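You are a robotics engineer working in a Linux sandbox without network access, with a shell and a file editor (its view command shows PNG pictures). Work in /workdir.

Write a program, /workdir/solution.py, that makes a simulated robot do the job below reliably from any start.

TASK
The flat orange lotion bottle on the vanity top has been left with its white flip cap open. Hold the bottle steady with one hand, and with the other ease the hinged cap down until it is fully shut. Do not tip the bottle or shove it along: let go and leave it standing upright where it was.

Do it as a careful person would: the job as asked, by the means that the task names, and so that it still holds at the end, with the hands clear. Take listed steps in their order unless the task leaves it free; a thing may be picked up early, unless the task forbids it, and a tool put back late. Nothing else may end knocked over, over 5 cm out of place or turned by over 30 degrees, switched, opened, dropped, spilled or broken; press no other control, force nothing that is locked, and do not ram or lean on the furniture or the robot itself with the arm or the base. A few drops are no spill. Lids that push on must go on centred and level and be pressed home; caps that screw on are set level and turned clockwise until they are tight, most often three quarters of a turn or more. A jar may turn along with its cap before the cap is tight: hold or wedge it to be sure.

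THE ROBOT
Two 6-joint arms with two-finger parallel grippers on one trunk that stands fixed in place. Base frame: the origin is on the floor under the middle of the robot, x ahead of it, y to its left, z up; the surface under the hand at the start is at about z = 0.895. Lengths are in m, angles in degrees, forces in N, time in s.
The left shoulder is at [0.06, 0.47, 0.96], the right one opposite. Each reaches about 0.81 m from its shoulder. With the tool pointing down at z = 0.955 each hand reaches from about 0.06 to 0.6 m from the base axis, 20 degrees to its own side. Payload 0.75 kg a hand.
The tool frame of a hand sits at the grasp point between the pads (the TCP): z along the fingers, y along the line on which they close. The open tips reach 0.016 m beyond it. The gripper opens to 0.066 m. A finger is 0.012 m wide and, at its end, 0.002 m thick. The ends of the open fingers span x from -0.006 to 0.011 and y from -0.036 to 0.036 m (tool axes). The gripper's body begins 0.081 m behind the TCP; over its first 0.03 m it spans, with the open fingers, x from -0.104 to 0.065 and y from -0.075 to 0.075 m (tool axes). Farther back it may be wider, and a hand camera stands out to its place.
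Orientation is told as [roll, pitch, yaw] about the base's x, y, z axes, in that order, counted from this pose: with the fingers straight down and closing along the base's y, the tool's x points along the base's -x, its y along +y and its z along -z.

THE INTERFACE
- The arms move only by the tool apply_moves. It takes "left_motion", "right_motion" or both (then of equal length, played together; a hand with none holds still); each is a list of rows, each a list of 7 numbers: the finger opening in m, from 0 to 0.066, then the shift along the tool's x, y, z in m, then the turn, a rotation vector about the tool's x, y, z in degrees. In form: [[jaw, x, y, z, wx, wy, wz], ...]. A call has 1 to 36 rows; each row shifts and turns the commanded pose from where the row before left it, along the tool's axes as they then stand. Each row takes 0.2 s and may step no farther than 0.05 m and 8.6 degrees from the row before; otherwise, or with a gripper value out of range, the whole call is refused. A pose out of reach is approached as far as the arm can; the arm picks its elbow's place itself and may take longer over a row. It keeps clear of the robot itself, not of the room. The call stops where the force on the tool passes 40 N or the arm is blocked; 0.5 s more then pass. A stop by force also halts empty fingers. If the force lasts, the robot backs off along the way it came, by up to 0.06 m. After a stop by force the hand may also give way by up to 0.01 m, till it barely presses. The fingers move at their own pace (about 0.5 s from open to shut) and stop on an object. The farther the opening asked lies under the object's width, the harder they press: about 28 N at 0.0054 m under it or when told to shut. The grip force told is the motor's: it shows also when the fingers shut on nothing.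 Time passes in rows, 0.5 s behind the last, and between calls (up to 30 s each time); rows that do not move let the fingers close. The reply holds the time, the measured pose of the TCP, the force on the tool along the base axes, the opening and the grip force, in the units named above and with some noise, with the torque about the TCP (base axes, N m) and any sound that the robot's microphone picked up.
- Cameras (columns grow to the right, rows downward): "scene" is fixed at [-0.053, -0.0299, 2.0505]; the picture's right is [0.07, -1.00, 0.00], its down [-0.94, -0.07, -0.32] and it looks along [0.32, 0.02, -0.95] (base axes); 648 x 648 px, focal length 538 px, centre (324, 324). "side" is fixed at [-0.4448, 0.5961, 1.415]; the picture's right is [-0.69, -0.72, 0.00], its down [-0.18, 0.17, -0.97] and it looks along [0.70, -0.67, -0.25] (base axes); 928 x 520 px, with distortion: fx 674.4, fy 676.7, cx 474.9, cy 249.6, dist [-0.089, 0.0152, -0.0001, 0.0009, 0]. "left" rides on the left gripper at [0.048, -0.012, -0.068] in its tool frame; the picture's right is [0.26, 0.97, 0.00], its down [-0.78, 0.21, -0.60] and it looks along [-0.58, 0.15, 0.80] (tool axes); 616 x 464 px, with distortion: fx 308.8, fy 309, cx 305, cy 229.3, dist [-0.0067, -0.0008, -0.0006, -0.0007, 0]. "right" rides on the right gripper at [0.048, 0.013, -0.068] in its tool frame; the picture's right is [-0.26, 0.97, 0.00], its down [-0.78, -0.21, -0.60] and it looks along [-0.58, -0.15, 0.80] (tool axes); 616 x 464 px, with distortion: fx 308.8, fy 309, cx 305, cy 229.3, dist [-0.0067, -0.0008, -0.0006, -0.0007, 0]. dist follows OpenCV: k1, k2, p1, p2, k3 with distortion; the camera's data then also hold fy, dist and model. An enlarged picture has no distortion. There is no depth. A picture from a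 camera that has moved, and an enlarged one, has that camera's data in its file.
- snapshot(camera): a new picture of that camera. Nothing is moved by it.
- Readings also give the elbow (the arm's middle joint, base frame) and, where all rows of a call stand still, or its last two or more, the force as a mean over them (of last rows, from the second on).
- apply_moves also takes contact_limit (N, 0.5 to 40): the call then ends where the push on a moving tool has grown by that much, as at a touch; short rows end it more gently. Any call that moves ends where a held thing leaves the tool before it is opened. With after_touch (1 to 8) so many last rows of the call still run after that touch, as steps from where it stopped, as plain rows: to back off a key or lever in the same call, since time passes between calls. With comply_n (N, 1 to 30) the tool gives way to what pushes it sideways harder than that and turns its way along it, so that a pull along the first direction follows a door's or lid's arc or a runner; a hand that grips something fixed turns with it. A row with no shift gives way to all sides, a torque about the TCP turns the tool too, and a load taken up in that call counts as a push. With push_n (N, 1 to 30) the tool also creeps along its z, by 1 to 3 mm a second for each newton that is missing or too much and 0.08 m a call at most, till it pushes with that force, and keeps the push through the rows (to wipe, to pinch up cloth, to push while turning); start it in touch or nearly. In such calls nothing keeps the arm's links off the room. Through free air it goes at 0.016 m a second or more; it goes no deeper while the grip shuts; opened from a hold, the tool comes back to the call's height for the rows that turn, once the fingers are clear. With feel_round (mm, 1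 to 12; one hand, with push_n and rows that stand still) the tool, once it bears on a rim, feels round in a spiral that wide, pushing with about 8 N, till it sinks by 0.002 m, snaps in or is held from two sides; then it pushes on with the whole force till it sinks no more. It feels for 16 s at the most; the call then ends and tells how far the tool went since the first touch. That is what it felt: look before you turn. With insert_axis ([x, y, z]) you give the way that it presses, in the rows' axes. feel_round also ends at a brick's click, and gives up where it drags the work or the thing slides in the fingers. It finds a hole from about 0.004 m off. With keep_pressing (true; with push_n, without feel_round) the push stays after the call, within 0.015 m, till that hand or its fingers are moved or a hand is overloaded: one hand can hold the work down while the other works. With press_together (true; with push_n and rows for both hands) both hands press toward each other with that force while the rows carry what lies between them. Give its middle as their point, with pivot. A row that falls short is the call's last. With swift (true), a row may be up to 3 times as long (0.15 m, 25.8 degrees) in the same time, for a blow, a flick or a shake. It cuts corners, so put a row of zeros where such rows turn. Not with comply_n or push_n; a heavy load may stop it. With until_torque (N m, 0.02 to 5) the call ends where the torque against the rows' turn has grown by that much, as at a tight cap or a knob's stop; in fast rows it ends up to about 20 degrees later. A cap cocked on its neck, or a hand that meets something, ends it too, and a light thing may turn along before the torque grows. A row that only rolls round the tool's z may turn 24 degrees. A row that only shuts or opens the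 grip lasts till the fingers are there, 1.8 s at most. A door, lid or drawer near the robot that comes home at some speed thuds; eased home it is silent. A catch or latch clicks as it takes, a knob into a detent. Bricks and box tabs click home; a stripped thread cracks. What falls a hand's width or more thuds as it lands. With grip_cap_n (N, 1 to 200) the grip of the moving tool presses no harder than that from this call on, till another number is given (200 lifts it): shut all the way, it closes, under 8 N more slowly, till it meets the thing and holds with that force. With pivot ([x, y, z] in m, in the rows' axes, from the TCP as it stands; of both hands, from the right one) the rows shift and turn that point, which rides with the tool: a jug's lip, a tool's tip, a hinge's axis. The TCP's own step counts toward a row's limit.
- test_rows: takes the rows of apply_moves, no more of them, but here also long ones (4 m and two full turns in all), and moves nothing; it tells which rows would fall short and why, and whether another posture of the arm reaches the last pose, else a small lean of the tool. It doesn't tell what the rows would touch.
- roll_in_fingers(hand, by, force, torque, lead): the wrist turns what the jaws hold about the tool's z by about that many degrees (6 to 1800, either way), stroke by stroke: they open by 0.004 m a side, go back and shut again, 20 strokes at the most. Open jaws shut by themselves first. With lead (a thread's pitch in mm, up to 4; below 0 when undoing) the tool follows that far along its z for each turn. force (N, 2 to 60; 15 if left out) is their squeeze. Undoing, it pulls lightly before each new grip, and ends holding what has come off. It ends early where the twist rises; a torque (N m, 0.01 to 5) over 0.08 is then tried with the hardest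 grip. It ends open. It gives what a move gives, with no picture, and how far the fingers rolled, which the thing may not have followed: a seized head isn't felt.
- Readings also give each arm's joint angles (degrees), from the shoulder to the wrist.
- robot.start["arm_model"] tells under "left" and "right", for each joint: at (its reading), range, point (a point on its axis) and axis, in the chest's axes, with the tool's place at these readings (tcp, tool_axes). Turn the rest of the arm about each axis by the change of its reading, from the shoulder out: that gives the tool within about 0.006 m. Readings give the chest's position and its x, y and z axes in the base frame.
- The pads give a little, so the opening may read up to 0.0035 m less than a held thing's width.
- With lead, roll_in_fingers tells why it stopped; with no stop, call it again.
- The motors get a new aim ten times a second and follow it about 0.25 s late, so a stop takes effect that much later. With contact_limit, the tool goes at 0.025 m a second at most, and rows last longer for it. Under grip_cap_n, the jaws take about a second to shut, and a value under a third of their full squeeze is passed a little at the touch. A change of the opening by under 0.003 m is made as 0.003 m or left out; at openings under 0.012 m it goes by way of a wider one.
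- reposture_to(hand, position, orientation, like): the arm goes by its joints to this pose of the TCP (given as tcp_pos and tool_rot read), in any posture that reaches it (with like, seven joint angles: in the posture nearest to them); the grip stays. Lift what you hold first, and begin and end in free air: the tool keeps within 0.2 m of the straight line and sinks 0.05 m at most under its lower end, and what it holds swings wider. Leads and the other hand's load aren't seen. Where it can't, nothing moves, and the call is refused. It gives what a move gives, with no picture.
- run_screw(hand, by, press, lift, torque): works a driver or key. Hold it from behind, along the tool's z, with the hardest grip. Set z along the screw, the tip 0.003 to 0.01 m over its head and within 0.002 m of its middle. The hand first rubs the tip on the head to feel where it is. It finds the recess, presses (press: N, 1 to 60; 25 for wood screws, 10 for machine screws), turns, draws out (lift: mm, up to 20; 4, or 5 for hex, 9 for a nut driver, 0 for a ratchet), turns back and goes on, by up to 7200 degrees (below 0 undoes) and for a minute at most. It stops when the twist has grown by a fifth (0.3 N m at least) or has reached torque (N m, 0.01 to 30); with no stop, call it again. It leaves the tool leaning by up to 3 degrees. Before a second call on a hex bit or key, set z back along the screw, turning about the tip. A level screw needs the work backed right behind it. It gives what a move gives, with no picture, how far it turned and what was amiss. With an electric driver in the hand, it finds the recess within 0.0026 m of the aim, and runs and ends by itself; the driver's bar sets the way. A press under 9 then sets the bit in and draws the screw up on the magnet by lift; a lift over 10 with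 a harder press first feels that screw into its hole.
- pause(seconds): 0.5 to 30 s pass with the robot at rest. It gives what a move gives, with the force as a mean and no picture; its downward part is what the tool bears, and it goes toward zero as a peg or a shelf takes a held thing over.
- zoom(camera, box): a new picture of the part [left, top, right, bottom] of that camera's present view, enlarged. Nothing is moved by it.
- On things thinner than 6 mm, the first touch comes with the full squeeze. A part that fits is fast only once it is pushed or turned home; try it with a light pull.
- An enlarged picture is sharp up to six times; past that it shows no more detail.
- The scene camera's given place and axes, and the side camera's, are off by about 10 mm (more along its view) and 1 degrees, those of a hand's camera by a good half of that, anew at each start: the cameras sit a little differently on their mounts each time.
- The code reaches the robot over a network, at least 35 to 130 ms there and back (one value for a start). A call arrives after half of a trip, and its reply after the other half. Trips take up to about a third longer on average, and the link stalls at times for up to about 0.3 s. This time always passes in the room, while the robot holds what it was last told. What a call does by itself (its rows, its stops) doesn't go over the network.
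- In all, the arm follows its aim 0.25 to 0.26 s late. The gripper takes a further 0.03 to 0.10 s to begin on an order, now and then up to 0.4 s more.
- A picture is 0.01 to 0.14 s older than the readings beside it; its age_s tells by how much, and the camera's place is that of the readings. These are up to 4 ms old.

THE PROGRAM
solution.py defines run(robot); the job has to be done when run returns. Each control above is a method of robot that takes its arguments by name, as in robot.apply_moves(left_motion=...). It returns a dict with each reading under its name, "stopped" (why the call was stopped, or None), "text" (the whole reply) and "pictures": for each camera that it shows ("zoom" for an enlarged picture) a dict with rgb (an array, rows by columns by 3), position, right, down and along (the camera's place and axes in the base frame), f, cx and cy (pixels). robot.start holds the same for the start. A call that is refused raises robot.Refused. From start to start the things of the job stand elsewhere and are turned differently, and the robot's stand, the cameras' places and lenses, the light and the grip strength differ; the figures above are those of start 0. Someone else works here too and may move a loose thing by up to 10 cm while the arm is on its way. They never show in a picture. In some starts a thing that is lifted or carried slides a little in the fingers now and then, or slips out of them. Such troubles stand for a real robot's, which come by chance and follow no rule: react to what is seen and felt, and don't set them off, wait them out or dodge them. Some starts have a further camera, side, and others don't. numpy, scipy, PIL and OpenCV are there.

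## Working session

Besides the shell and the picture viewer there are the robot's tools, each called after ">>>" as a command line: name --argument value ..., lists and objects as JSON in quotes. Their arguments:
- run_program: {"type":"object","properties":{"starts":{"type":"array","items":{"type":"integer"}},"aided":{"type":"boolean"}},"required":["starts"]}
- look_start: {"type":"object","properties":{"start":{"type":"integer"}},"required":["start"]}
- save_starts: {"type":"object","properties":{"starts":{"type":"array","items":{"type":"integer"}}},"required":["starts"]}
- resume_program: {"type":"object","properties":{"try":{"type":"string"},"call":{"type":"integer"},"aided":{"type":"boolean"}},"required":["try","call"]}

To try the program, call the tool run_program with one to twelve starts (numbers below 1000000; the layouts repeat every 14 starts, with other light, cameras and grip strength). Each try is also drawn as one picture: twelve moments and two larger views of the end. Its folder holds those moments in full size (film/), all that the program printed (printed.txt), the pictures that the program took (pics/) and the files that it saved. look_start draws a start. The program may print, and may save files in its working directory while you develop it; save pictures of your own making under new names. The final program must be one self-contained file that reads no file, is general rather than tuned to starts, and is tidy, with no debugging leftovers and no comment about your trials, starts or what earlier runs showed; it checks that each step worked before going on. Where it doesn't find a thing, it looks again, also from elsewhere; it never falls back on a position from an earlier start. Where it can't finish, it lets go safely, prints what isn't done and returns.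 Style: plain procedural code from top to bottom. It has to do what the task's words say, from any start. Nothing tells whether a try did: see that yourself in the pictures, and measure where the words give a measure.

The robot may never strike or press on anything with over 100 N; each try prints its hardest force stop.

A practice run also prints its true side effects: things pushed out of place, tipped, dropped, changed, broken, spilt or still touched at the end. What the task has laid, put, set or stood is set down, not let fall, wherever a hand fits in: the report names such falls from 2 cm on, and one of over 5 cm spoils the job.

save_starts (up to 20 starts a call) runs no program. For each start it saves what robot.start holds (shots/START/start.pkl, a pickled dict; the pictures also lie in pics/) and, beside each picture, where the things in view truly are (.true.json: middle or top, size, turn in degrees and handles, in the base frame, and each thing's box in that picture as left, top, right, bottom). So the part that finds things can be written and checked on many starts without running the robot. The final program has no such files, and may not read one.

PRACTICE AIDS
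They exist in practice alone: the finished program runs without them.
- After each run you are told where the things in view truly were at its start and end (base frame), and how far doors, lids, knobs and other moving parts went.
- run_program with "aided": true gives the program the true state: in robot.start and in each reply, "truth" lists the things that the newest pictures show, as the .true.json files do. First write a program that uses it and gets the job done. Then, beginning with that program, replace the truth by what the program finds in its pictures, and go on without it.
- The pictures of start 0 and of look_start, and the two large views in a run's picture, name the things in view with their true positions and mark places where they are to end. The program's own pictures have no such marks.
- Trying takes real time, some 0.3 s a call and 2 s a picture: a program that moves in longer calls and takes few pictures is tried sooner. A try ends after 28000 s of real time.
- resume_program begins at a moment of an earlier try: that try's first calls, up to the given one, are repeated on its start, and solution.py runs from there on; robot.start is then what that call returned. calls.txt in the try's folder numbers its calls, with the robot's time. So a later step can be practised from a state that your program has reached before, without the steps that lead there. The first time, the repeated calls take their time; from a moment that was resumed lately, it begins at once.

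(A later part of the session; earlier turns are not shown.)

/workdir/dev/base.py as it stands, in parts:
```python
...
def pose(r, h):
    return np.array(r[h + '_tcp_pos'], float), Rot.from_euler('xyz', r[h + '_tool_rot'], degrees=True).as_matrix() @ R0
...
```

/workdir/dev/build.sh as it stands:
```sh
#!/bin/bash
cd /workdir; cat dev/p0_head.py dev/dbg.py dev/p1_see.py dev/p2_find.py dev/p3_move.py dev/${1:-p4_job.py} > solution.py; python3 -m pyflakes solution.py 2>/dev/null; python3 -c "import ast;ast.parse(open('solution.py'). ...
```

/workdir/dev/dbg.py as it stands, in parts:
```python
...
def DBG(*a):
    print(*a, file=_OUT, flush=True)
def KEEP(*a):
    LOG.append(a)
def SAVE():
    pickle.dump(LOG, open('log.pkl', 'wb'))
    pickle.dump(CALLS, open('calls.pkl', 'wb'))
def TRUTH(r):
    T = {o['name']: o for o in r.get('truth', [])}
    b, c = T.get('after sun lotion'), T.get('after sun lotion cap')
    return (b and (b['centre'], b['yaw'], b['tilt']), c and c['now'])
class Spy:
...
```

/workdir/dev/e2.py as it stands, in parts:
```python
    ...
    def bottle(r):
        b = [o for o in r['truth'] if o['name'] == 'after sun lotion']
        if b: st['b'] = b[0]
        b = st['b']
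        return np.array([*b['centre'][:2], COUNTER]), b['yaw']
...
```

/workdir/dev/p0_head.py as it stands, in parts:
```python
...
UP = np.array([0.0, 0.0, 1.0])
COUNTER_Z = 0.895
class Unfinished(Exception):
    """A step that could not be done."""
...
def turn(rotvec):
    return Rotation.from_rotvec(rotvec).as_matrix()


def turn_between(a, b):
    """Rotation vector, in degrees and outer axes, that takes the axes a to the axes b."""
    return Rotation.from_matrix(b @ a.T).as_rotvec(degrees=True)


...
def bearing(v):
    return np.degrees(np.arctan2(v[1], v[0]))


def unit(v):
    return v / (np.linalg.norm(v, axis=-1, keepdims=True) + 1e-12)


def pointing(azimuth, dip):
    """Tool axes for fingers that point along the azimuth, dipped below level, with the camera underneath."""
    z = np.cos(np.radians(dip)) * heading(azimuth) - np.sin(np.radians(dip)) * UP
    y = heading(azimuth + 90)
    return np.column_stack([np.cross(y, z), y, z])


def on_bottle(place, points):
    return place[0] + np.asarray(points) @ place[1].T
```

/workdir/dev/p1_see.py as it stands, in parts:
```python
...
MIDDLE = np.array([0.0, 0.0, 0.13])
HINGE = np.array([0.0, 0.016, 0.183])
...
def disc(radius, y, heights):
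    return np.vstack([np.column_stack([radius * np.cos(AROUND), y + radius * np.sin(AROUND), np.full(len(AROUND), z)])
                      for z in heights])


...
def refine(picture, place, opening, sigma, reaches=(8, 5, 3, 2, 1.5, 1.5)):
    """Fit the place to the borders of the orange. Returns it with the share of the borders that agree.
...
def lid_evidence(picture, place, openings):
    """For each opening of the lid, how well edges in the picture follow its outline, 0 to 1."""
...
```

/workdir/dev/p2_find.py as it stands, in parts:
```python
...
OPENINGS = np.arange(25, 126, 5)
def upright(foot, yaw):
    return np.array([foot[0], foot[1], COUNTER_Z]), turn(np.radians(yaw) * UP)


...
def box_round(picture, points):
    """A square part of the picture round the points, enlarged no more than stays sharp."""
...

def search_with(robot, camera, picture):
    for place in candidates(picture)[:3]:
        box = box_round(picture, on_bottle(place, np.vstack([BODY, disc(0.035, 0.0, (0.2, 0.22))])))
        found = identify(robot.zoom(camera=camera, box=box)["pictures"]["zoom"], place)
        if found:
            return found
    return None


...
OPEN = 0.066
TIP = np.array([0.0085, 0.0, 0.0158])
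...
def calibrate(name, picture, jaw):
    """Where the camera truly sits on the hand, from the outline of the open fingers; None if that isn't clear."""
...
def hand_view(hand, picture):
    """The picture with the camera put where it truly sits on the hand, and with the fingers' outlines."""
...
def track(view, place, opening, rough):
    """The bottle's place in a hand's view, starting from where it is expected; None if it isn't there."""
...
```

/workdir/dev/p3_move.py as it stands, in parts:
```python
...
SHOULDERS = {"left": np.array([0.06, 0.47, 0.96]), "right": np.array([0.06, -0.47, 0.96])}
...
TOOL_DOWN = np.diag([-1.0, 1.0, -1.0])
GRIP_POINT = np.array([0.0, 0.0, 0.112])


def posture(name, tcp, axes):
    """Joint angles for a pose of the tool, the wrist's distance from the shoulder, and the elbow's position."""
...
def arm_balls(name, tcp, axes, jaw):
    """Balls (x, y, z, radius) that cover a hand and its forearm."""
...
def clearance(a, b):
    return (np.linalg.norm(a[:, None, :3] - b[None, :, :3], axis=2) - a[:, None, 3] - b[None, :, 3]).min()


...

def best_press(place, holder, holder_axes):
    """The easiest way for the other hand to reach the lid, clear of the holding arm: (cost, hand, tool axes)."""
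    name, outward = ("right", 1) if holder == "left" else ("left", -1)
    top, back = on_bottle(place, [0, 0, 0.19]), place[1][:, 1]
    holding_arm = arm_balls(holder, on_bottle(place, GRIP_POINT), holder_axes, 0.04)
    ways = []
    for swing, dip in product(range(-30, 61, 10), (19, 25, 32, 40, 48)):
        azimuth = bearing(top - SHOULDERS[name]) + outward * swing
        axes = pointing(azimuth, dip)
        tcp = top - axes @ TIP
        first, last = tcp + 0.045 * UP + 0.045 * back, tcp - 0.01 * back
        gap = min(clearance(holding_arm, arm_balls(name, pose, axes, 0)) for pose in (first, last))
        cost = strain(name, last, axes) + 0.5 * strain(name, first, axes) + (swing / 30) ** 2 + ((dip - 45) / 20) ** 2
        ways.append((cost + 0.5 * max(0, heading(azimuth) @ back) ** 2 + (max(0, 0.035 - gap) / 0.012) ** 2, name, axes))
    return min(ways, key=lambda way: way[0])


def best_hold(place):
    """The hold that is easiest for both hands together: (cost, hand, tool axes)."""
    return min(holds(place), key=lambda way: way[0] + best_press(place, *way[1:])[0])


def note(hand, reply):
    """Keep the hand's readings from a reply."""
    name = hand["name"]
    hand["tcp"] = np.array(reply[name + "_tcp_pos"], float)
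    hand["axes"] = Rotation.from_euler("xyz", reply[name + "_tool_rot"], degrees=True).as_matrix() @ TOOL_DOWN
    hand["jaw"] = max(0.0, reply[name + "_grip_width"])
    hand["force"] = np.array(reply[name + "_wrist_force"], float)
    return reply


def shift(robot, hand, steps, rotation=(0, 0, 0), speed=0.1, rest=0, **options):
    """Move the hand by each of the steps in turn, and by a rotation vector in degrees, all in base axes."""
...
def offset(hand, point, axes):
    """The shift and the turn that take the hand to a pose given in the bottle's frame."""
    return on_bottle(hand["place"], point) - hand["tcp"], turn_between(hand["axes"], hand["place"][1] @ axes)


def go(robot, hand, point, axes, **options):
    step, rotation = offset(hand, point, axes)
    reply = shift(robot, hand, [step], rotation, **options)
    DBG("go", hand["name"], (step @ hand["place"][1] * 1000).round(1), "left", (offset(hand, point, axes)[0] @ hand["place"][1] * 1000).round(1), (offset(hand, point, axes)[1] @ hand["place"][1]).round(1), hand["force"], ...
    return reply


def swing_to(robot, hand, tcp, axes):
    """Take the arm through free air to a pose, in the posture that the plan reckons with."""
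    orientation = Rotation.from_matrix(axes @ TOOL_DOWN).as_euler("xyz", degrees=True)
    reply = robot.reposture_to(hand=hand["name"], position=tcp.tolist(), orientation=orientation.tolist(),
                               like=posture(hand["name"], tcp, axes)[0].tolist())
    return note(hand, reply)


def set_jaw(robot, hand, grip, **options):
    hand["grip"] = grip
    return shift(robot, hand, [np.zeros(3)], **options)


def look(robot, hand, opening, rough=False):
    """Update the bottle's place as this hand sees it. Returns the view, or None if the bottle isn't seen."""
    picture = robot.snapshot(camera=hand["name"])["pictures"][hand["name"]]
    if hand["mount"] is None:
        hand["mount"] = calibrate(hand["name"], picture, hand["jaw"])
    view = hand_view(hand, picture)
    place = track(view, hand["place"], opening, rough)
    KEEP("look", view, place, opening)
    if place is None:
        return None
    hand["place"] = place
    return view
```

View /tmp/a.png

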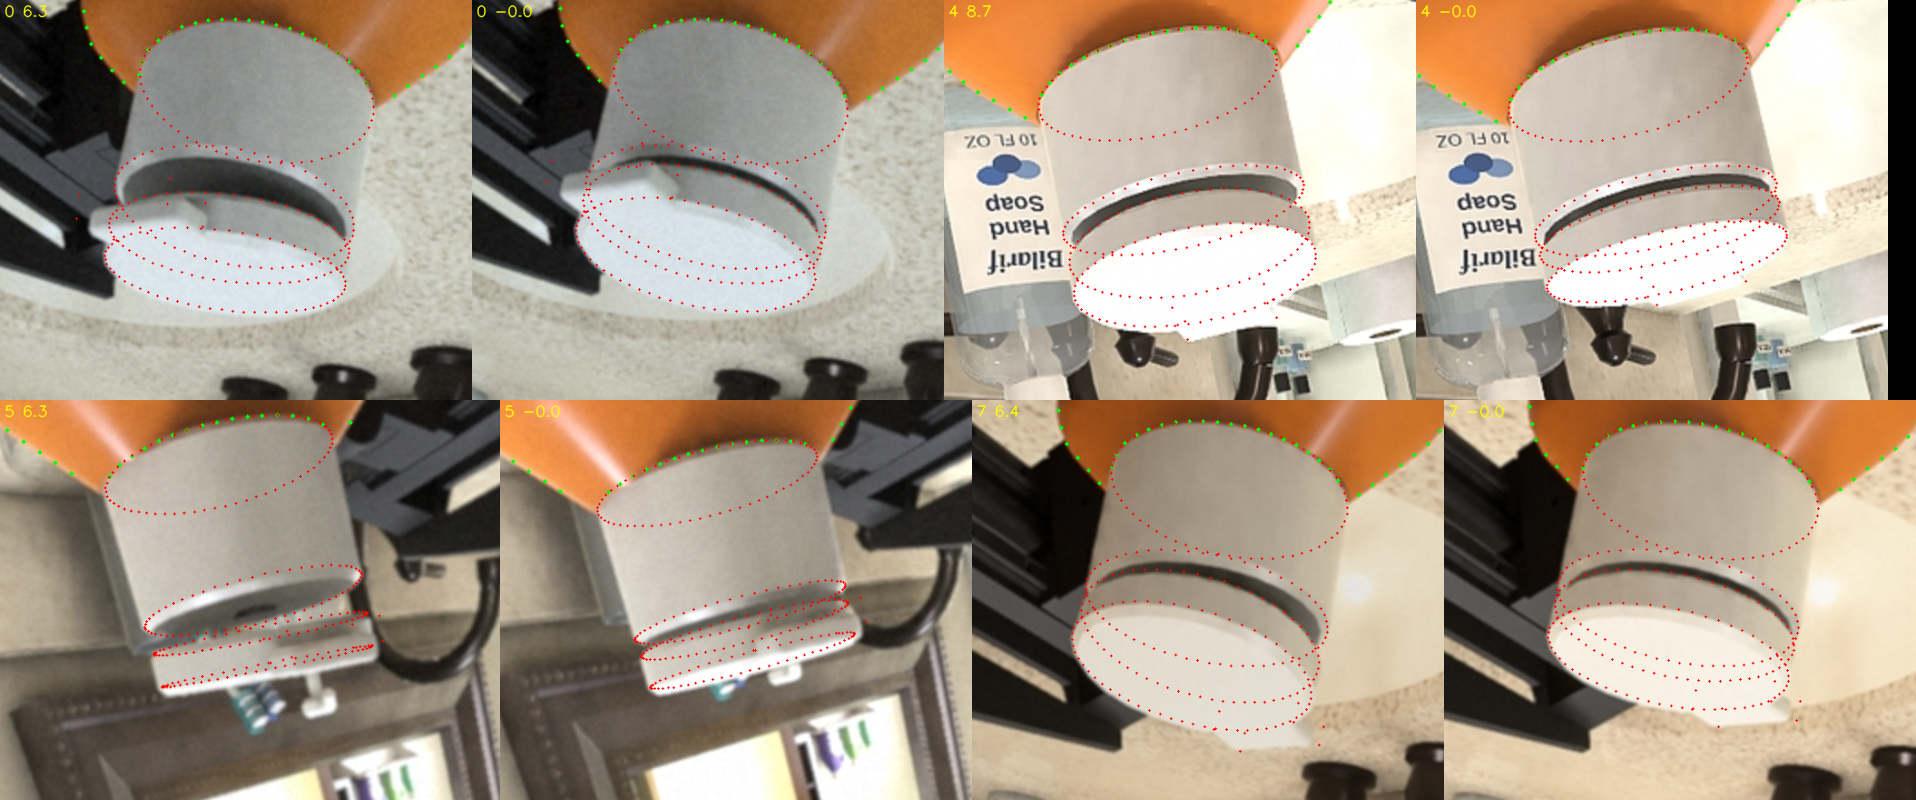

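```bash
cd /workdir && python3 - <<'E'
s=open('dev/p3_move.py').read()
s=s.replace('''def best_press(place''','''def viewpoint(axes, back):
    """Where the pressing hand stands, so far back from the bottle's foot, to have the top of the bottle in view."""
    return min(0.23, 0.13 - 0.155 * axes[2, 2]) * UP - back * unit(axes[:, 2] * [1, 1, 0])


def best_press(place''')
s=s.replace('''        gap = min(clearance(holding_arm, arm_balls(name, pose, axes, 0)) for pose in (first, last))
''','''        poses = ((place[0] + viewpoint(axes, NEAR_VIEW), OPEN), (first, 0.0), (last, 0.0))
        gap = min(clearance(holding_arm, arm_balls(name, pose, axes, jaw)) for pose, jaw in poses)
''')
s=s.replace('''GRIP_POINT = np.array([0.0, 0.0, 0.112])
''','''GRIP_POINT = np.array([0.0, 0.0, 0.112])
FAR_VIEW, NEAR_VIEW = 0.14, 0.07
''')
s=s.replace('''    hand["force"] = np.array(reply[name + "_wrist_force"], float)
''','''    hand["force"] = np.array(reply[name + "_wrist_force"], float)
    hand["clicked"] |= "click" in str(reply.get("heard"))
''')
a=s.index('def swing_to('); b=s.index('def set_jaw')
s=s[:a]+'''def swing_to(robot, hand, tcp, axes):
    """Take the arm through free air to a pose, in the posture that the plan reckons with, or else in a straight line."""
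    orientation = Rotation.from_matrix(axes @ TOOL_DOWN).as_euler("xyz", degrees=True)
    try:
        note(hand, robot.reposture_to(hand=hand["name"], position=tcp.tolist(), orientation=orientation.tolist(),
                                      like=posture(hand["name"], tcp, axes)[0].tolist()))
    except robot.Refused as why:
        DBG("REFUSED", why)
        shift(robot, hand, [tcp - hand["tcp"]], turn_between(hand["axes"], axes))


'''+s[b:]
open('dev/p3_move.py','w').write(s)
E
cat > dev/p4_job.py <<'E'
# ---------------------------------------------------------------- the job

STANDOFF = 0.16
HOLD_FORCE = 12
MOST_PRESS = 36
OVER_LID = 0.245
LOOKOUTS = ((0.27, 0.24, 50), (0.36, 0.26, 25), (0.2, 0.24, 80))


def new_hand(robot, name):
    hand = {"name": name, "grip": OPEN, "place": None, "clicked": False}
    note(hand, robot.start)
    hand["home"] = hand["tcp"], hand["axes"]
    hand["mount"] = calibrate(name, robot.start["pictures"][name], hand["jaw"])
    return hand


def find_bottle(robot, hands):
    """The bottle's place and the opening of its lid, from the fixed cameras or else from the hands' cameras."""
    for camera in ("scene", "side"):
        found = camera in robot.start["pictures"] and search_with(robot, camera)
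        if found:
            return found
    for hand in hands:
        side = np.sign(SHOULDERS[hand["name"]][1])
        for x, y, inward in LOOKOUTS:
            swing_to(robot, hand, np.array([x, side * y, COUNTER_Z + 0.31]), pointing(-side * inward, 62))
            found = search_with(robot, "scene") or search_with(robot, hand["name"])
            if found:
                break
        swing_to(robot, hand, *hand["home"])
        if found:
            return found
    raise Unfinished("the bottle was not found")


def reach(robot, hand, point, axes, opening, tolerance):
    """Go and look in turns until the hand is at the pose. False if it is stopped or the bottle has moved away."""
    step, rotation = offset(hand, point, axes)
    for attempt in range(8):
        before = on_bottle(hand["place"], MIDDLE)
        if shift(robot, hand, [step], rotation, speed=0.06, rest=1)["stopped"] or not look(robot, hand, opening):
            return False
        if np.linalg.norm(on_bottle(hand["place"], MIDDLE) - before) > 0.025:
            return False
        step, rotation = offset(hand, point, axes)
        miss = step @ hand["place"][1]
        DBG("reach", hand["name"], (miss * 1000).round(1), (rotation @ hand["place"][1]).round(1), hand["force"])
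        too_far = np.abs(miss) > np.array(tolerance) * (1 + attempt / 4)
        if not too_far.any() and np.linalg.norm(rotation) < 4:
            return True
        step, rotation = hand["place"][1] @ (miss * too_far), rotation * (np.linalg.norm(rotation) > 2)
    return False


def grip_bottle(robot, hand, axes, opening):
    """From the standoff, bring the fingers round the bottle and close them gently. True if it is held."""
    if not look(robot, hand, opening, rough=True):
        return False
    stages = ((0.11, (0.02, 0.01, 0.02)), (0.07, (0.01, 0.004, 0.012)), (0.035, (0.01, 0.004, 0.012)), (0.003, (0.005, 0.001, 0.01)))
    for distance, tolerance in stages:
        if not reach(robot, hand, GRIP_POINT - distance * axes[:, 2], axes, opening, tolerance):
            return False
    set_jaw(robot, hand, 0.05)
    set_jaw(robot, hand, 0.0, grip_cap_n=HOLD_FORCE, rest=3)
    DBG("grip", hand["jaw"], hand["force"])
    return 0.033 < hand["jaw"] < 0.048


def draw_back(robot, hand):
    """Open the fingers and take them straight back to the standoff."""
    set_jaw(robot, hand, OPEN, rest=2)
    start, way = hand["tcp"], -hand["axes"][:, 2]
    distance = STANDOFF - (start - on_bottle(hand["place"], GRIP_POINT)) @ way
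    for share in (0.2, 0.4, 1.0):
        shift(robot, hand, [start + share * max(0.0, distance) * way - hand["tcp"]], speed=0.06)


def take_hold(robot, hands):
    """Find the bottle and hold it by its flat faces. Returns the holding hand and the opening of the lid."""
    for _ in range(5):
        place, opening = find_bottle(robot, hands.values())
        cost, name, axes = best_hold(place)
        DBG("hold", name, place[0].round(3), round(bearing(place[1][:, 0])), opening, round(cost, 1), round(bearing(axes[:, 2])), round(np.degrees(np.arcsin(-axes[2, 2]))))
        hand = hands[name]
        home, home_axes = hand["home"]
        standoff = on_bottle(place, GRIP_POINT) - STANDOFF * axes[:, 2]
        via = home + 0.75 * (standoff - home) + 0.08 * UP, turn(0.75 * np.radians(turn_between(home_axes, axes))) @ home_axes
        swing_to(robot, hand, *via)
        swing_to(robot, hand, standoff, axes)
        hand["place"] = place
        if grip_bottle(robot, hand, place[1].T @ axes, opening):
            return hand, opening
        DBG("LOST")
        draw_back(robot, hand)
        hand["place"] = None
        swing_to(robot, hand, *via)
        swing_to(robot, hand, home, home_axes)
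    raise Unfinished("the bottle could not be taken hold of")


def face_lid(robot, hand, holder, opening):
    """Bring the free hand to where it sees the held bottle. Returns its tool axes in the bottle's frame."""
    place = upright(on_bottle(holder["place"], GRIP_POINT), bearing(holder["place"][1][:, 0]))
    cost, _, axes = best_press(place, holder["name"], holder["axes"])
    DBG("presser", round(cost, 1), round(bearing(axes[:, 2])), round(np.degrees(np.arcsin(-axes[2, 2]))))
    for back, rise in ((0.0, 0.0), (0.03, -0.015), (0.03, 0.025)):
        swing_to(robot, hand, place[0] + viewpoint(axes, FAR_VIEW + back) + rise * UP, axes)
        hand["place"] = place
        if look(robot, hand, opening, rough=True):
            return place[1].T @ axes
    raise Unfinished("the free hand does not see the bottle, so the cap is still open")


def inspect_lid(robot, hand, axes, opening):
    """Measure the lid's opening from close by. Returns it with the tool axes, turned round if the hinge is opposite."""
    hand["grip"] = OPEN
    if not any(reach(robot, hand, viewpoint(axes, back), axes, opening, (0.01, 0.01, 0.012)) for back in (NEAR_VIEW, FAR_VIEW)):
        raise Unfinished("the cap could not be seen to be shut")
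    top = on_bottle(hand["place"], disc(0.025, 0.0, (0.14, 0.215)))
    r = robot.zoom(camera=hand["name"], box=box_round(hand["view"], top))
    view = hand_view(hand, r["pictures"]["zoom"])
    place, _ = refine(view, hand["place"], opening, [0.002] * 3 + [0.01] * 3, (2, 1.5))
    half_turn = turn(np.pi * UP)
    openings = np.r_[0:14:2, 15:126:5]
    evidence = lid_evidence(view, place, openings)
    opposite = lid_evidence(view, (place[0], place[1] @ half_turn), OPENINGS)
    KEEP("inspect", view, place, TRUTH(r))
    DBG("inspect", TRUTH(r), openings[evidence.argmax()], evidence.max().round(2), opposite.max().round(2))
    if opposite.max() > evidence.max() + 0.12:
        hand["place"] = place[0], place[1] @ half_turn
        return OPENINGS[opposite.argmax()], half_turn @ axes
    return openings[evidence.argmax()], axes


def on_lid(opening, radius):
    """A point on the back of the lid, so far from the hinge."""
    return HINGE + turn([-np.radians(opening), 0, 0]) @ [0, -radius, 0.006]


def lead(robot, hand, axes, path, speed):
    """Take the fingertips from point to point, going on only when they are near. False if they don't get there."""
    for point in np.array(path) - axes @ TIP:
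        for _ in range(3):
            stopped = go(robot, hand, point, axes, speed=speed)["stopped"]
            miss = np.linalg.norm(offset(hand, point, axes)[0])
            if stopped or miss < 0.006:
                break
        if stopped or miss > 0.018:
            return False
    return True


def fold_lid(robot, hand, axes, opening):
    """Come up to the lid from behind with shut fingers and lead it along its arc, down to the catch."""
    slope = np.radians(max(30, 90 - opening))
    run_in = [on_lid(opening, 0.024) + d * np.array([0, np.cos(slope), np.sin(slope)]) for d in np.arange(0.04, 0.001, -0.005)]
    count = 2 + opening // 9
    arc = [on_lid(*stage) for stage in zip(np.linspace(opening, 5, count), np.linspace(0.024, 0.026, count))]
    tip = (hand["tcp"] - hand["place"][0]) @ hand["place"][1] + axes @ TIP
    over = [np.r_[tip[:2], OVER_LID], np.r_[run_in[0][:2], OVER_LID]]
    down = list(np.linspace(over[1], run_in[0], 4)[1:-1])
    hand["grip"] = 0.0
    return lead(robot, hand, axes, over, 0.05) and lead(robot, hand, axes, down + run_in + arc, 0.025)


def press_lid(robot, hand):
    """Press straight down, a little harder with each step, until the catch clicks; then ease off again."""
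    up = hand["place"][1][:, 2]
    spot, travel = hand["tcp"], np.zeros(3)
    for _ in range(40):
        sunk = (spot - hand["tcp"]) @ up
        if hand["clicked"] or hand["force"] @ up > MOST_PRESS or sunk > 0.02:
            break
        step = 0.6 * (spot - sunk * up - hand["tcp"]) - 0.003 * up
        travel += step
        if shift(robot, hand, [step], speed=0.015)["stopped"]:
            return
        DBG("press", ((hand["tcp"] - spot) @ hand["place"][1] * 1000).round(1), (travel @ hand["place"][1] * 1000).round(1), hand["force"])
    shift(robot, hand, [-travel], speed=0.03)


def lift_off(robot, hand):
    """Raise the fingertips well clear of the lid."""
    for _ in range(3):
        short = OVER_LID - (hand["tcp"] + hand["axes"] @ TIP - hand["place"][0]) @ hand["place"][1][:, 2]
        if short < 0.015:
            break
        shift(robot, hand, [short * hand["place"][1][:, 2]], speed=0.04)


def shut_lid(robot, hand, holder, opening):
    """Fold the lid down and press it home, until it has clicked and is seen to be shut."""
    axes = face_lid(robot, hand, holder, opening)
    opening, axes = inspect_lid(robot, hand, axes, opening)
    for _ in range(4):
        hand["clicked"] = False
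        if fold_lid(robot, hand, axes, opening):
            press_lid(robot, hand)
        lift_off(robot, hand)
        lead(robot, hand, axes, [np.r_[viewpoint(axes, NEAR_VIEW)[:2] + (axes @ TIP)[:2], OVER_LID - 0.01]], 0.06)
        opening, axes = inspect_lid(robot, hand, axes, 0 if hand["clicked"] else opening)
        if opening <= (12 if hand["clicked"] else 2):
            return
    raise Unfinished("the cap is not fully shut")


def clear_away(robot, hands, holder):
    """Take the pressing hand off the cap, then let go of the bottle and draw back."""
    for hand in hands.values():
        if hand is not holder and hand["place"] is not None:
            level = unit(hand["axes"][:, 2] * [1, 1, 0])
            near = (hand["place"][0] - hand["tcp"]) @ level
            if near < NEAR_VIEW - 0.02:
                lift_off(robot, hand)
            shift(robot, hand, [min(0.0, near - STANDOFF) * level], speed=0.08)
    if holder:
        draw_back(robot, holder)


def job(robot):
    hands = {name: new_hand(robot, name) for name in SHOULDERS}
    holder = None
    try:
        holder, opening = take_hold(robot, hands)
        stood = holder["place"]
        shut_lid(robot, hands["left" if holder["name"] == "right" else "right"], holder, opening)
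    except (Unfinished, robot.Refused) as trouble:
        print("Not done:", trouble)
        clear_away(robot, hands, holder)
        return
    clear_away(robot, hands, holder)
    seen = look(robot, holder, 0)
    DBG("final", ((on_bottle(holder["place"], MIDDLE) - on_bottle(stood, MIDDLE)) * 1000).round(1), turn_between(stood[1], holder["place"][1]).round(1))
    if seen and np.linalg.norm(on_bottle(holder["place"], MIDDLE) - on_bottle(stood, MIDDLE)) < 0.025:
        print("Done: the cap is shut and the bottle stands where it was.")
    else:
        print("Not done: the cap is shut, but the bottle is not seen standing where it was.")


def run(robot):
    try:
        job(Spy(robot))
    finally:
        SAVE()
E
python3 - <<'E'
s=open('/workdir/dev/p2_find.py').read()
s=s.replace('''def search_with(robot, camera, picture):
''','''def search_with(robot, camera):
    """Look for the bottle with one camera. Returns (place, opening of the lid), or None."""
    picture = robot.snapshot(camera=camera)["pictures"][camera]
''')
open('/workdir/dev/p2_find.py','w').write(s)
s=open('/workdir/dev/p3_move.py').read()
a=s.index('def look(robot')
s=s[:a]+'''def look(robot, hand, opening, rough=False):
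    """Update the bottle's place as this hand sees it. False if the bottle isn't seen."""
    picture = robot.snapshot(camera=hand["name"])["pictures"][hand["name"]]
    if hand["mount"] is None:
        hand["mount"] = calibrate(hand["name"], picture, hand["jaw"])
    hand["view"] = hand_view(hand, picture)
    place = track(hand["view"], hand["place"], opening, rough)
    KEEP("look", hand["view"], place, opening)
    hand["place"] = place or hand["place"]
    return place is not None


'''
open('/workdir/dev/p3_move.py','w').write(s)
E
cat > dev/sum.py <<'E'
import sys,glob,re,os
for d in sorted(sum([glob.glob(f'/workdir/runs/{a}_*') for a in sys.argv[1:]],[]),key=lambda d:(d.split('/')[-1][:3],int(d.split('start')[1]))):
    if not os.path.exists(d+'/dbg.txt'): continue
    L=open(d+'/dbg.txt').read().split('\n'); s=int(d.split('start')[1])
    g=lambda p:[l for l in L if l.startswith(p)]
    tr=[float(l.split()[1]) for l in g('track')]
    pr=g('press ')
    ins=[re.sub(r'inspect \((.*), (\S+)\) ',r'\2:',l) for l in g('inspect')]
    print(d.split('/')[-1],f'L{s%14}',' | '.join(l[5:] for l in g('hold')),'|',*g('presser'),'| looks',len(tr),'min',min(tr or [0]),'gos',len(g('go')),'|',*[l[:11] for l in g('grip')],'| press',len(pr),pr[-1].split(']')[-2] if pr else '','|',ins,*g('LOST'),*g('REFUSED'),*[l for l in g('!!') if not l.endswith('click None')],*g('final'))
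E
dev/build.sh
```

```text
(no output)
```

>>> run_program --starts '[8,3,6,9,10,12,13]' --aided true

```text
start 8: the program ran to its end; ended at 80 s after 75 calls; force stops 0; side effects: none; picture: runs/008_start8/film.png
truly, at the start (base frame, m): after sun lotion middle [0.543, -0.008, 0.986], turned -25.0 degrees; after sun lotion cap middle [0.548, 0.002, 1.095], turned to 60.0 degrees (shut 0.0, open 125.0); distilled water bottle cap middle [0.46, -0.8, 1.058], turned -90.0 degrees; distilled water bottle middle [0.46, -0.8, 0.979], turned -90.0 degrees; mint mouthwash bottle cap middle [0.56, -0.785, 1.048], turned -80.0 degrees
truly, at the end (base frame, m): after sun lotion middle [0.544, -0.009, 0.986], turned -26.0 degrees; after sun lotion cap middle [0.543, -0.01, 1.081], turned to -0.0 degrees (shut 0.0, open 125.0); jar candle middle [0.66, 0.198, 0.932], turned 0.0 degrees; rose hand wash pump middle [0.784, -0.029, 1.074], slid to -0.0 (shut 0.0, open 0.014); rose hand wash middle [0.79, -0.025, 0.971], turned -60.0 degrees
truly, parts that move: after sun lotion cap turns from 0 (shut) to 125 (open) degrees: 60 at the start, -0 to 60 on the way, -0 at the end; top vanity drawer slides from 0 (shut) to 390 (open) mm: 0 at the start, 0 to 0 on the way, 0 at the end; hand soap pump slides from 0 (shut) to 14 (open) mm: -0 at the start, -0 to -0 on the way, -0 at the end; rose hand wash pump slides from 0 (shut) to 14 (open) mm: -0 at the start, -0 to -0 on the way, -0 at the end; right sink hot tap turns from 0 (shut) to 80 (open) degrees: 0 at the start, 0 to 0 on the way, 0 at the end
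Done: the cap is shut and the bottle stands where it was.

start 3: the program ran to its end; ended at 63 s after 61 calls; force stops 0; side effects: none; picture: runs/008_start3/film.png
truly, at the start (base frame, m): after sun lotion middle [0.45, -0.082, 0.986], turned -76.0 degrees; after sun lotion cap middle [0.46, -0.079, 1.095], turned to 60.0 degrees (shut 0.0, open 125.0); hand soap pump middle [0.656, 0.3, 1.074], slid to -0.0 (shut 0.0, open 0.014); hand soap middle [0.662, 0.305, 0.971], turned -50.0 degrees
truly, at the end (base frame, m): after sun lotion middle [0.45, -0.083, 0.986], turned -76.0 degrees; after sun lotion cap middle [0.449, -0.083, 1.081], turned to -0.0 degrees (shut 0.0, open 125.0); jar candle middle [0.56, 0.098, 0.932], turned 0.0 degrees; top vanity drawer middle [0.493, 0.041, 0.765], slid to 0.0 (shut 0.0, open 0.39); rose hand wash pump middle [0.684, -0.129, 1.074], slid to -0.0 (shut 0.0, open 0.014); hand soap pump middle [0.656, 0.3, 1.074], slid to -0.0 (shut 0.0, open 0.014); floss picks middle [0.532, 0.06, 0.747], turned -107.0 degrees; powder brush middle [0.771, -0.001, 0.984], turned -111.0 degrees; rose hand wash middle [0.69, -0.125, 0.971], turned -60.0 degrees; hand soap middle [0.662, 0.305, 0.971], turned -50.0 degrees; blue emery board middle [0.778, -0.071, 0.975], turned -101.0 degrees; brush cup middle [0.786, -0.008, 0.945], turned 0.0 degrees; purple emery board middle [0.779, -0.089, 0.975], turned -79.0 degrees; glass tumbler middle [0.788, -0.08, 0.95], turned 0.0 degrees; teal toothbrush middle [0.751, 0.302, 0.992], turned -79.0 degrees; deodorant cap middle [0.79, -0.145, 1.065], turned -55.0 degrees
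truly, parts that move: after sun lotion cap turns from 0 (shut) to 125 (open) degrees: 60 at the start, -0 to 60 on the way, -0 at the end; hand soap pump slides from 0 (shut) to 14 (open) mm: -0 at the start, -0 to -0 on the way, -0 at the end; rose hand wash pump slides from 0 (shut) to 14 (open) mm: -0 at the start, -0 to -0 on the way, -0 at the end; top vanity drawer slides from 0 (shut) to 390 (open) mm: 0 at the start, 0 to 0 on the way, 0 at the end; right sink hot tap turns from 0 (shut) to 80 (open) degrees: 0 at the start, 0 to 0 on the way, 0 at the end
Done: the cap is shut and the bottle stands where it was.

start 6: the program ran to its end; ended at 69 s after 68 calls; force stops 0; side effects: none; picture: runs/008_start6/film.png
truly, at the start (base frame, m): after sun lotion middle [0.388, 0.011, 0.986], turned -81.0 degrees; after sun lotion cap middle [0.399, 0.013, 1.095], turned to 60.0 degrees (shut 0.0, open 125.0); hand soap pump middle [0.706, 0.3, 1.074], slid to -0.0 (shut 0.0, open 0.014)
truly, at the end (base frame, m): after sun lotion middle [0.388, 0.01, 0.986], turned -81.0 degrees; after sun lotion cap middle [0.387, 0.01, 1.081], turned to -0.0 degrees (shut 0.0, open 125.0); jar candle middle [0.61, 0.098, 0.932], turned 0.0 degrees; top vanity drawer middle [0.543, 0.041, 0.765], slid to 0.0 (shut 0.0, open 0.39); hand soap pump middle [0.706, 0.3, 1.074], slid to -0.0 (shut 0.0, open 0.014); hand soap middle [0.712, 0.305, 0.971], turned -50.0 degrees; rose hand wash pump middle [0.734, -0.129, 1.074], slid to -0.0 (shut 0.0, open 0.014)
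truly, parts that move: after sun lotion cap turns from 0 (shut) to 125 (open) degrees: 60 at the start, -0 to 60 on the way, -0 at the end; hand soap pump slides from 0 (shut) to 14 (open) mm: -0 at the start, -0 to -0 on the way, -0 at the end; top vanity drawer slides from 0 (shut) to 390 (open) mm: 0 at the start, 0 to 0 on the way, 0 at the end; rose hand wash pump slides from 0 (shut) to 14 (open) mm: -0 at the start, -0 to -0 on the way, -0 at the end
Done: the cap is shut and the bottle stands where it was.

start 9: the program ran to its end; ended at 59 s after 58 calls; force stops 0; side effects: none; picture: runs/008_start9/film.png
truly, at the start (base frame, m): after sun lotion middle [0.416, -0.023, 0.986], turned 158.0 degrees; after sun lotion cap middle [0.412, -0.033, 1.095], turned to 60.0 degrees (shut 0.0, open 125.0); distilled water bottle cap middle [0.41, -0.85, 1.058], turned -90.0 degrees; hand soap pump middle [0.706, 0.35, 1.074], slid to -0.0 (shut 0.0, open 0.014); mint mouthwash bottle cap middle [0.51, -0.835, 1.048], turned -80.0 degrees; distilled water bottle middle [0.41, -0.85, 0.979], turned -90.0 degrees
truly, at the end (base frame, m): after sun lotion middle [0.417, -0.024, 0.986], turned 158.0 degrees; after sun lotion cap middle [0.417, -0.023, 1.081], turned to -0.0 degrees (shut 0.0, open 125.0); jar candle middle [0.61, 0.148, 0.932], turned 0.0 degrees; rose hand wash pump middle [0.734, -0.079, 1.074], slid to -0.0 (shut 0.0, open 0.014); top vanity drawer middle [0.543, 0.091, 0.765], slid to 0.0 (shut 0.0, open 0.39); rose hand wash middle [0.74, -0.075, 0.971], turned -60.0 degrees
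truly, parts that move: after sun lotion cap turns from 0 (shut) to 125 (open) degrees: 60 at the start, -0 to 60 on the way, -0 at the end; hand soap pump slides from 0 (shut) to 14 (open) mm: -0 at the start, -0 to -0 on the way, -0 at the end; top vanity drawer slides from 0 (shut) to 390 (open) mm: 0 at the start, 0 to 0 on the way, 0 at the end; rose hand wash pump slides from 0 (shut) to 14 (open) mm: -0 at the start, -0 to -0 on the way, -0 at the end
Done: the cap is shut and the bottle stands where it was.

start 10: the program ran to its end; ended at 65 s after 60 calls; force stops 0; side effects: none; picture: runs/008_start10/film.png
truly, at the start (base frame, m): after sun lotion middle [0.485, 0.017, 0.986], turned 151.0 degrees; after sun lotion cap middle [0.48, 0.008, 1.095], turned to 60.0 degrees (shut 0.0, open 125.0); distilled water bottle cap middle [0.51, -0.85, 1.058], turned -90.0 degrees
truly, at the end (base frame, m): after sun lotion middle [0.486, 0.017, 0.986], turned 151.0 degrees; after sun lotion cap middle [0.486, 0.018, 1.082], turned to -0.0 degrees (shut 0.0, open 125.0); jar candle middle [0.71, 0.148, 0.932], turned 0.0 degrees; top vanity drawer middle [0.643, 0.091, 0.765], slid to 0.0 (shut 0.0, open 0.39); rose hand wash pump middle [0.834, -0.079, 1.074], slid to -0.0 (shut 0.0, open 0.014)
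truly, parts that move: after sun lotion cap turns from 0 (shut) to 125 (open) degrees: 60 at the start, -0 to 60 on the way, -0 at the end; top vanity drawer slides from 0 (shut) to 390 (open) mm: 0 at the start, 0 to 0 on the way, 0 at the end; rose hand wash pump slides from 0 (shut) to 14 (open) mm: -0 at the start, -0 to -0 on the way, -0 at the end
Done: the cap is shut and the bottle stands where it was.

start 12: the program ran to its end; ended at 68 s after 68 calls; force stops 0; side effects: none; picture: runs/008_start12/film.png
truly, at the start (base frame, m): after sun lotion middle [0.472, -0.013, 0.986], turned 10.0 degrees; after sun lotion cap middle [0.47, -0.002, 1.095], turned to 60.0 degrees (shut 0.0, open 125.0)
truly, at the end (base frame, m): after sun lotion middle [0.473, -0.012, 0.986], turned 11.0 degrees; after sun lotion cap middle [0.473, -0.013, 1.081], turned to -0.0 degrees (shut 0.0, open 125.0); jar candle middle [0.66, 0.098, 0.932], turned 0.0 degrees; hand soap pump middle [0.756, 0.3, 1.074], slid to -0.0 (shut 0.0, open 0.014); top vanity drawer middle [0.593, 0.041, 0.765], slid to 0.0 (shut 0.0, open 0.39); hand soap middle [0.762, 0.305, 0.971], turned -50.0 degrees; rose hand wash pump middle [0.784, -0.129, 1.074], slid to -0.0 (shut 0.0, open 0.014)
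truly, parts that move: after sun lotion cap turns from 0 (shut) to 125 (open) degrees: 60 at the start, -0 to 60 on the way, -0 at the end; top vanity drawer slides from 0 (shut) to 390 (open) mm: 0 at the start, 0 to 0 on the way, 0 at the end; rose hand wash pump slides from 0 (shut) to 14 (open) mm: -0 at the start, -0 to -0 on the way, -0 at the end; hand soap pump slides from 0 (shut) to 14 (open) mm: -0 at the start, -0 to -0 on the way, -0 at the end
Done: the cap is shut and the bottle stands where it was.

start 13: the program ran to its end; ended at 77 s after 71 calls; force stops 0; side effects: none; picture: runs/008_start13/film.png
truly, at the start (base frame, m): after sun lotion middle [0.438, -0.044, 0.986], turned -39.0 degrees; after sun lotion cap middle [0.445, -0.036, 1.095], turned to 60.0 degrees (shut 0.0, open 125.0); hand soap pump middle [0.656, 0.25, 1.074], slid to -0.0 (shut 0.0, open 0.014)
truly, at the end (base frame, m): after sun lotion middle [0.439, -0.045, 0.986], turned -39.0 degrees; after sun lotion cap middle [0.438, -0.046, 1.081], turned to -0.0 degrees (shut 0.0, open 125.0); jar candle middle [0.56, 0.048, 0.932], turned 0.0 degrees; top vanity drawer middle [0.493, -0.009, 0.765], slid to 0.0 (shut 0.0, open 0.39); rose hand wash pump middle [0.684, -0.179, 1.074], slid to -0.0 (shut 0.0, open 0.014); rose hand wash middle [0.69, -0.175, 0.971], turned -60.0 degrees; hand soap pump middle [0.656, 0.25, 1.074], slid to -0.0 (shut 0.0, open 0.014); hand soap middle [0.662, 0.255, 0.971], turned -50.0 degrees; powder brush middle [0.771, -0.051, 0.984], turned -111.0 degrees
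truly, parts that move: after sun lotion cap turns from 0 (shut) to 125 (open) degrees: 60 at the start, -0 to 60 on the way, -0 at the end; hand soap pump slides from 0 (shut) to 14 (open) mm: -0 at the start, -0 to -0 on the way, -0 at the end; top vanity drawer slides from 0 (shut) to 390 (open) mm: 0 at the start, 0 to 0 on the way, 0 at the end; rose hand wash pump slides from 0 (shut) to 14 (open) mm: -0 at the start, -0 to -0 on the way, -0 at the end
Done: the cap is shut and the bottle stands where it was.
```

```bash
cd /workdir && python3 dev/sum.py 008; sed -n '/^presser/,$p' runs/008_start8/dbg.txt | cut -c1-100 | head -40
```

```text
008_start3 L3 left [ 0.435 -0.081  0.895] -76 60 0.0 -76 20 | presser 0.4 45 48 | looks 9 min 0.87 gos 24 | grip 0.0384 | press 6  [10.8  9.3 11.6 | ['60.0:60 0.77 0.29', '-0.0:2 0.86 0.41'] final [-0.5 -1.5 -3.7] [-0.3  0.3  0.2]
008_start6 L6 left [0.389 0.024 0.895] -81 60 0.0 -81 20 | presser 0.3 56 40 | looks 10 min 0.84 gos 25 | grip 0.0381 | press 10  [ 8.9 11.3 15.4 | ['60.0:65 0.75 0.27', '-0.0:2 0.8 0.36'] final [ 9.8 -0.7  8.3] [-1.6 -1.  -0.1]
008_start8 L8 left [0.545 0.017 0.895] -25 60 0.7 -25 8 | presser 2.7 44 25 | looks 10 min 0.73 gos 27 | grip 0.0382 | press 15  [ 7.7 10.7 14.6 | ['60.0:65 0.71 0.28', '-0.0:0 0.75 0.36'] final [2.9 1.4 1.8] [-0.2 -0.2 -0.3]
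008_start9 L9 left [ 0.441 -0.012  0.895] 158 60 0.1 -22 14 | presser 0.6 72 40 | looks 10 min 0.76 gos 22 | grip 0.0382 | press 3  [10.5 10.5 14.9 | ['60.0:60 0.81 0.49', '-0.0:0 0.79 0.27'] final [ 1.4  4.1 -5.1] [ 0.3 -0.3 -0.1]
008_start10 L10 left [0.487 0.017 0.895] 151 60 0.1 -29 14 | presser 0.5 59 40 | looks 9 min 0.71 gos 26 | grip 0.0384 | press 3  [4.4 3.1 9.5 | ['60.0:60 0.86 0.5', '-0.0:0 0.82 0.33'] final [ 0.2  0.8 -1.3] [-0.1 -0.1 -0. ]
008_start12 L12 right [ 0.49  -0.002  0.895] 12 60 0.7 12 8 | presser 0.5 -69 40 | looks 9 min 0.58 gos 25 | grip 0.038  | press 12  [ 9.3 -7.  23.6 | ['60.0:60 0.77 0.26', '-0.0:0 0.73 0.21'] final [ 2.8 -1.5  3.8] [ 0.4  0.  -0.2]
008_start13 L13 left [ 0.438 -0.065  0.895] -39 60 0.1 -39 14 | presser 0.5 49 48 | looks 10 min 0.77 gos 23 | grip 0.0384 | press 15  [ 6.8  8.6 22.9 | ['60.0:60 0.81 0.56', '-0.0:2 0.89 0.34'] final [-2.  -4.4  5. ] [-0.2  0.3 -0.2]
presser 2.7 44 25
track 0.93 [-10.4   2.3  -2.6] [-0.4 -3.9  0.6]
track 0.92 [0.3 0.  1.6] [-0.  0.  0.]
reach right [1.2 1.  9.9] [ 0.3 -0.5 -0.1] [-10.8 -15.8  -4.2]
inspect (([0.544, -0.008, 0.986], -26.0, 0), 60.0) 65 0.71 0.28
go right [-0.  -0.  73.7] left [ 0.5 -7.2 25.4] [ 2.4 -0.6 -0.3] [-0.5 -0.2 -9.7] 0.0
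go right [ 0.5 -7.2 25.4] left [ 1.6 -1.1 -1.8] [ 0.1  0.  -0. ] [ 0.2  0.9 -8.5] 0.0
go right [ 24.8 100.8  -1.8] left [ -1.6   7.9 -27.1] [-2.1  0.5  0.3] [-21.8 -24.7 -14.9] 0.0
go right [ -1.6   7.9 -27.1] left [ 0.1  1.1 -6.9] [-0.7  0.5  0.2] [4.8 4.9 8.7] 0.0
go right [ 0.1  1.1 -6.9] left [ 2.2 -1.3  5.3] [ 0.6 -0.4 -0.3] [-20.6 -22.8 -12.9] 0.0
go right [ 2.2 -1.3 -0.6] left [ 1.7 -3.8  4.5] [ 0.2 -0.1 -0.4] [10.6 12.9  9.7] 0.0
go right [ 1.7 -3.8  4.5] left [-0.9 -2.1  6.6] [ 0.6 -0.2 -0.1] [ 8.3 10.4  5.1] 0.0
go right [-0.9 -2.1  6.6] left [-3.2 -1.3 10.4] [ 0.8 -0.2  0.5] [15.6 16.5  4.6] 0.0
go right [-3.2 -1.3  4.5] left [-1.5 -0.3  5.7] [ 0.4 -0.   0.2] [24.9 27.9 10.2] 0.0
go right [-1.5 -0.3 -0.3] left [-0.  -0.8 -0.3] [ 0.1 -0.1 -0. ] [25.6 26.7  9.4] 0.0
go right [-0.  -5.1 -2.8] left [ 2.2 -1.1 -0.6] [ 0.1 -0.1 -0.2] [23.1 26.3  8.6] 0.0
go right [ 2.2 -5.5 -3.1] left [ 1.2 -0.2  0.4] [ 0.  -0.3 -0.3] [21.8 26.6  7.7] 0.0
go right [ 1.2 -4.6 -2.1] left [-0.3  0.2 -0.7] [-0.2  0.3  0. ] [22.5 24.1  7.1] 0.0
go right [-0.3 -4.1 -3.2] left [-0.1 -0.1  0.4] [-0.1 -0.1 -0. ] [19.8 24.4  6.6] 0.0
go right [-0.1 -4.5 -2.1] left [ 0.6  0.4 -0.1] [-0.  -0.1  0. ] [19.7 23.8  5.9] 0.0
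go right [ 0.6 -4.  -2.6] left [ 0.7 -0.3 -0.8] [-0.1 -0.1 -0.1] [19.2 23.9  6.4] 0.0
go right [ 0.7 -4.6 -3.3] left [-0.   0.2 -1.2] [-0.1  0.2 -0.1] [19.5 21.8  7.1] 0.0
go right [-0.  -4.1 -3.7] left [-0.2 -0.1 -0.6] [ 0.  -0.   0.1] [19.4 21.2  5.5] 0.0
go right [-0.2 -3.3 -1.3] left [-0.5  0.3  1.4] [-0.1 -0.1  0.1] [18.2 21.9  5.3] 0.0
go right [-0.5 -2.9  0.3] left [-0.3 -0.6 -1.1] [-0.1  0.1 -0. ] [18.2 19.7  3.5] 0.0
go right [-0.3 -3.6 -2.5] left [ 0.3  0.4 -0. ] [ 0.2 -0.   0.1] [18.2 20.4  3.9] 0.0
go right [ 0.3 -2.5 -1.9] left [-0.1  0.7  0.2] [ 0.1 -0.1  0.1] [17.6 20.7  3.7] 0.0
go right [-0.1 -1.9 -2.1] left [-0.5 -0.5 -1.1] [ 0.1 -0.1 -0. ] [16.9 20.7  4.9] 0.0
go right [-0.5 -2.8 -3.7] left [-0.   0.7  0.3] [-0.3  0.4 -0.1] [18.  18.9  4.1] 0.0
go right [-0.  -1.2 -2.7] left [-0.3 -0.3 -0.9] [-0.1  0.2 -0.2] [15.5 19.   3.8] 0.0
go right [-0.3 -1.9 -4.1] left [-0.1  0.6 -2.2] [-0.3 -0.2  0.3] [17.1 18.4  5.7] 0.0
press [ 0.1 -0.6 -0.4] [ 0. -0. -3.] [16.  16.6  5.8]
press [ 0.3 -0.6 -0.5] [-0.1  0.4 -6. ] [15.  15.7  5.8]
press [ 0.3 -0.4 -0.9] [-0.3  0.7 -9. ] [15.  15.2  5.7]
press [ 0.3 -0.3 -1.2] [ -0.5   0.9 -12. ] [16.  17.   7.6]
press [ 0.2 -0.6 -1.4] [ -0.6   1.1 -15. ] [14.9 15.8  9.1]
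press [ 0.3 -1.4 -1.1] [ -0.7   1.5 -18. ] [13.7 13.2  8.3]
press [ 0.3 -1.3 -1. ] [ -0.9   2.3 -21. ] [10.8 10.9  8.3]
press [ 0.2 -1.1 -1.3] [ -1.1   3.  -24. ] [10.3 11.   8.7]
press [ 0.2 -0.9 -1.4] [ -1.2   3.7 -27. ] [ 8.4 11.1  9.2]
```

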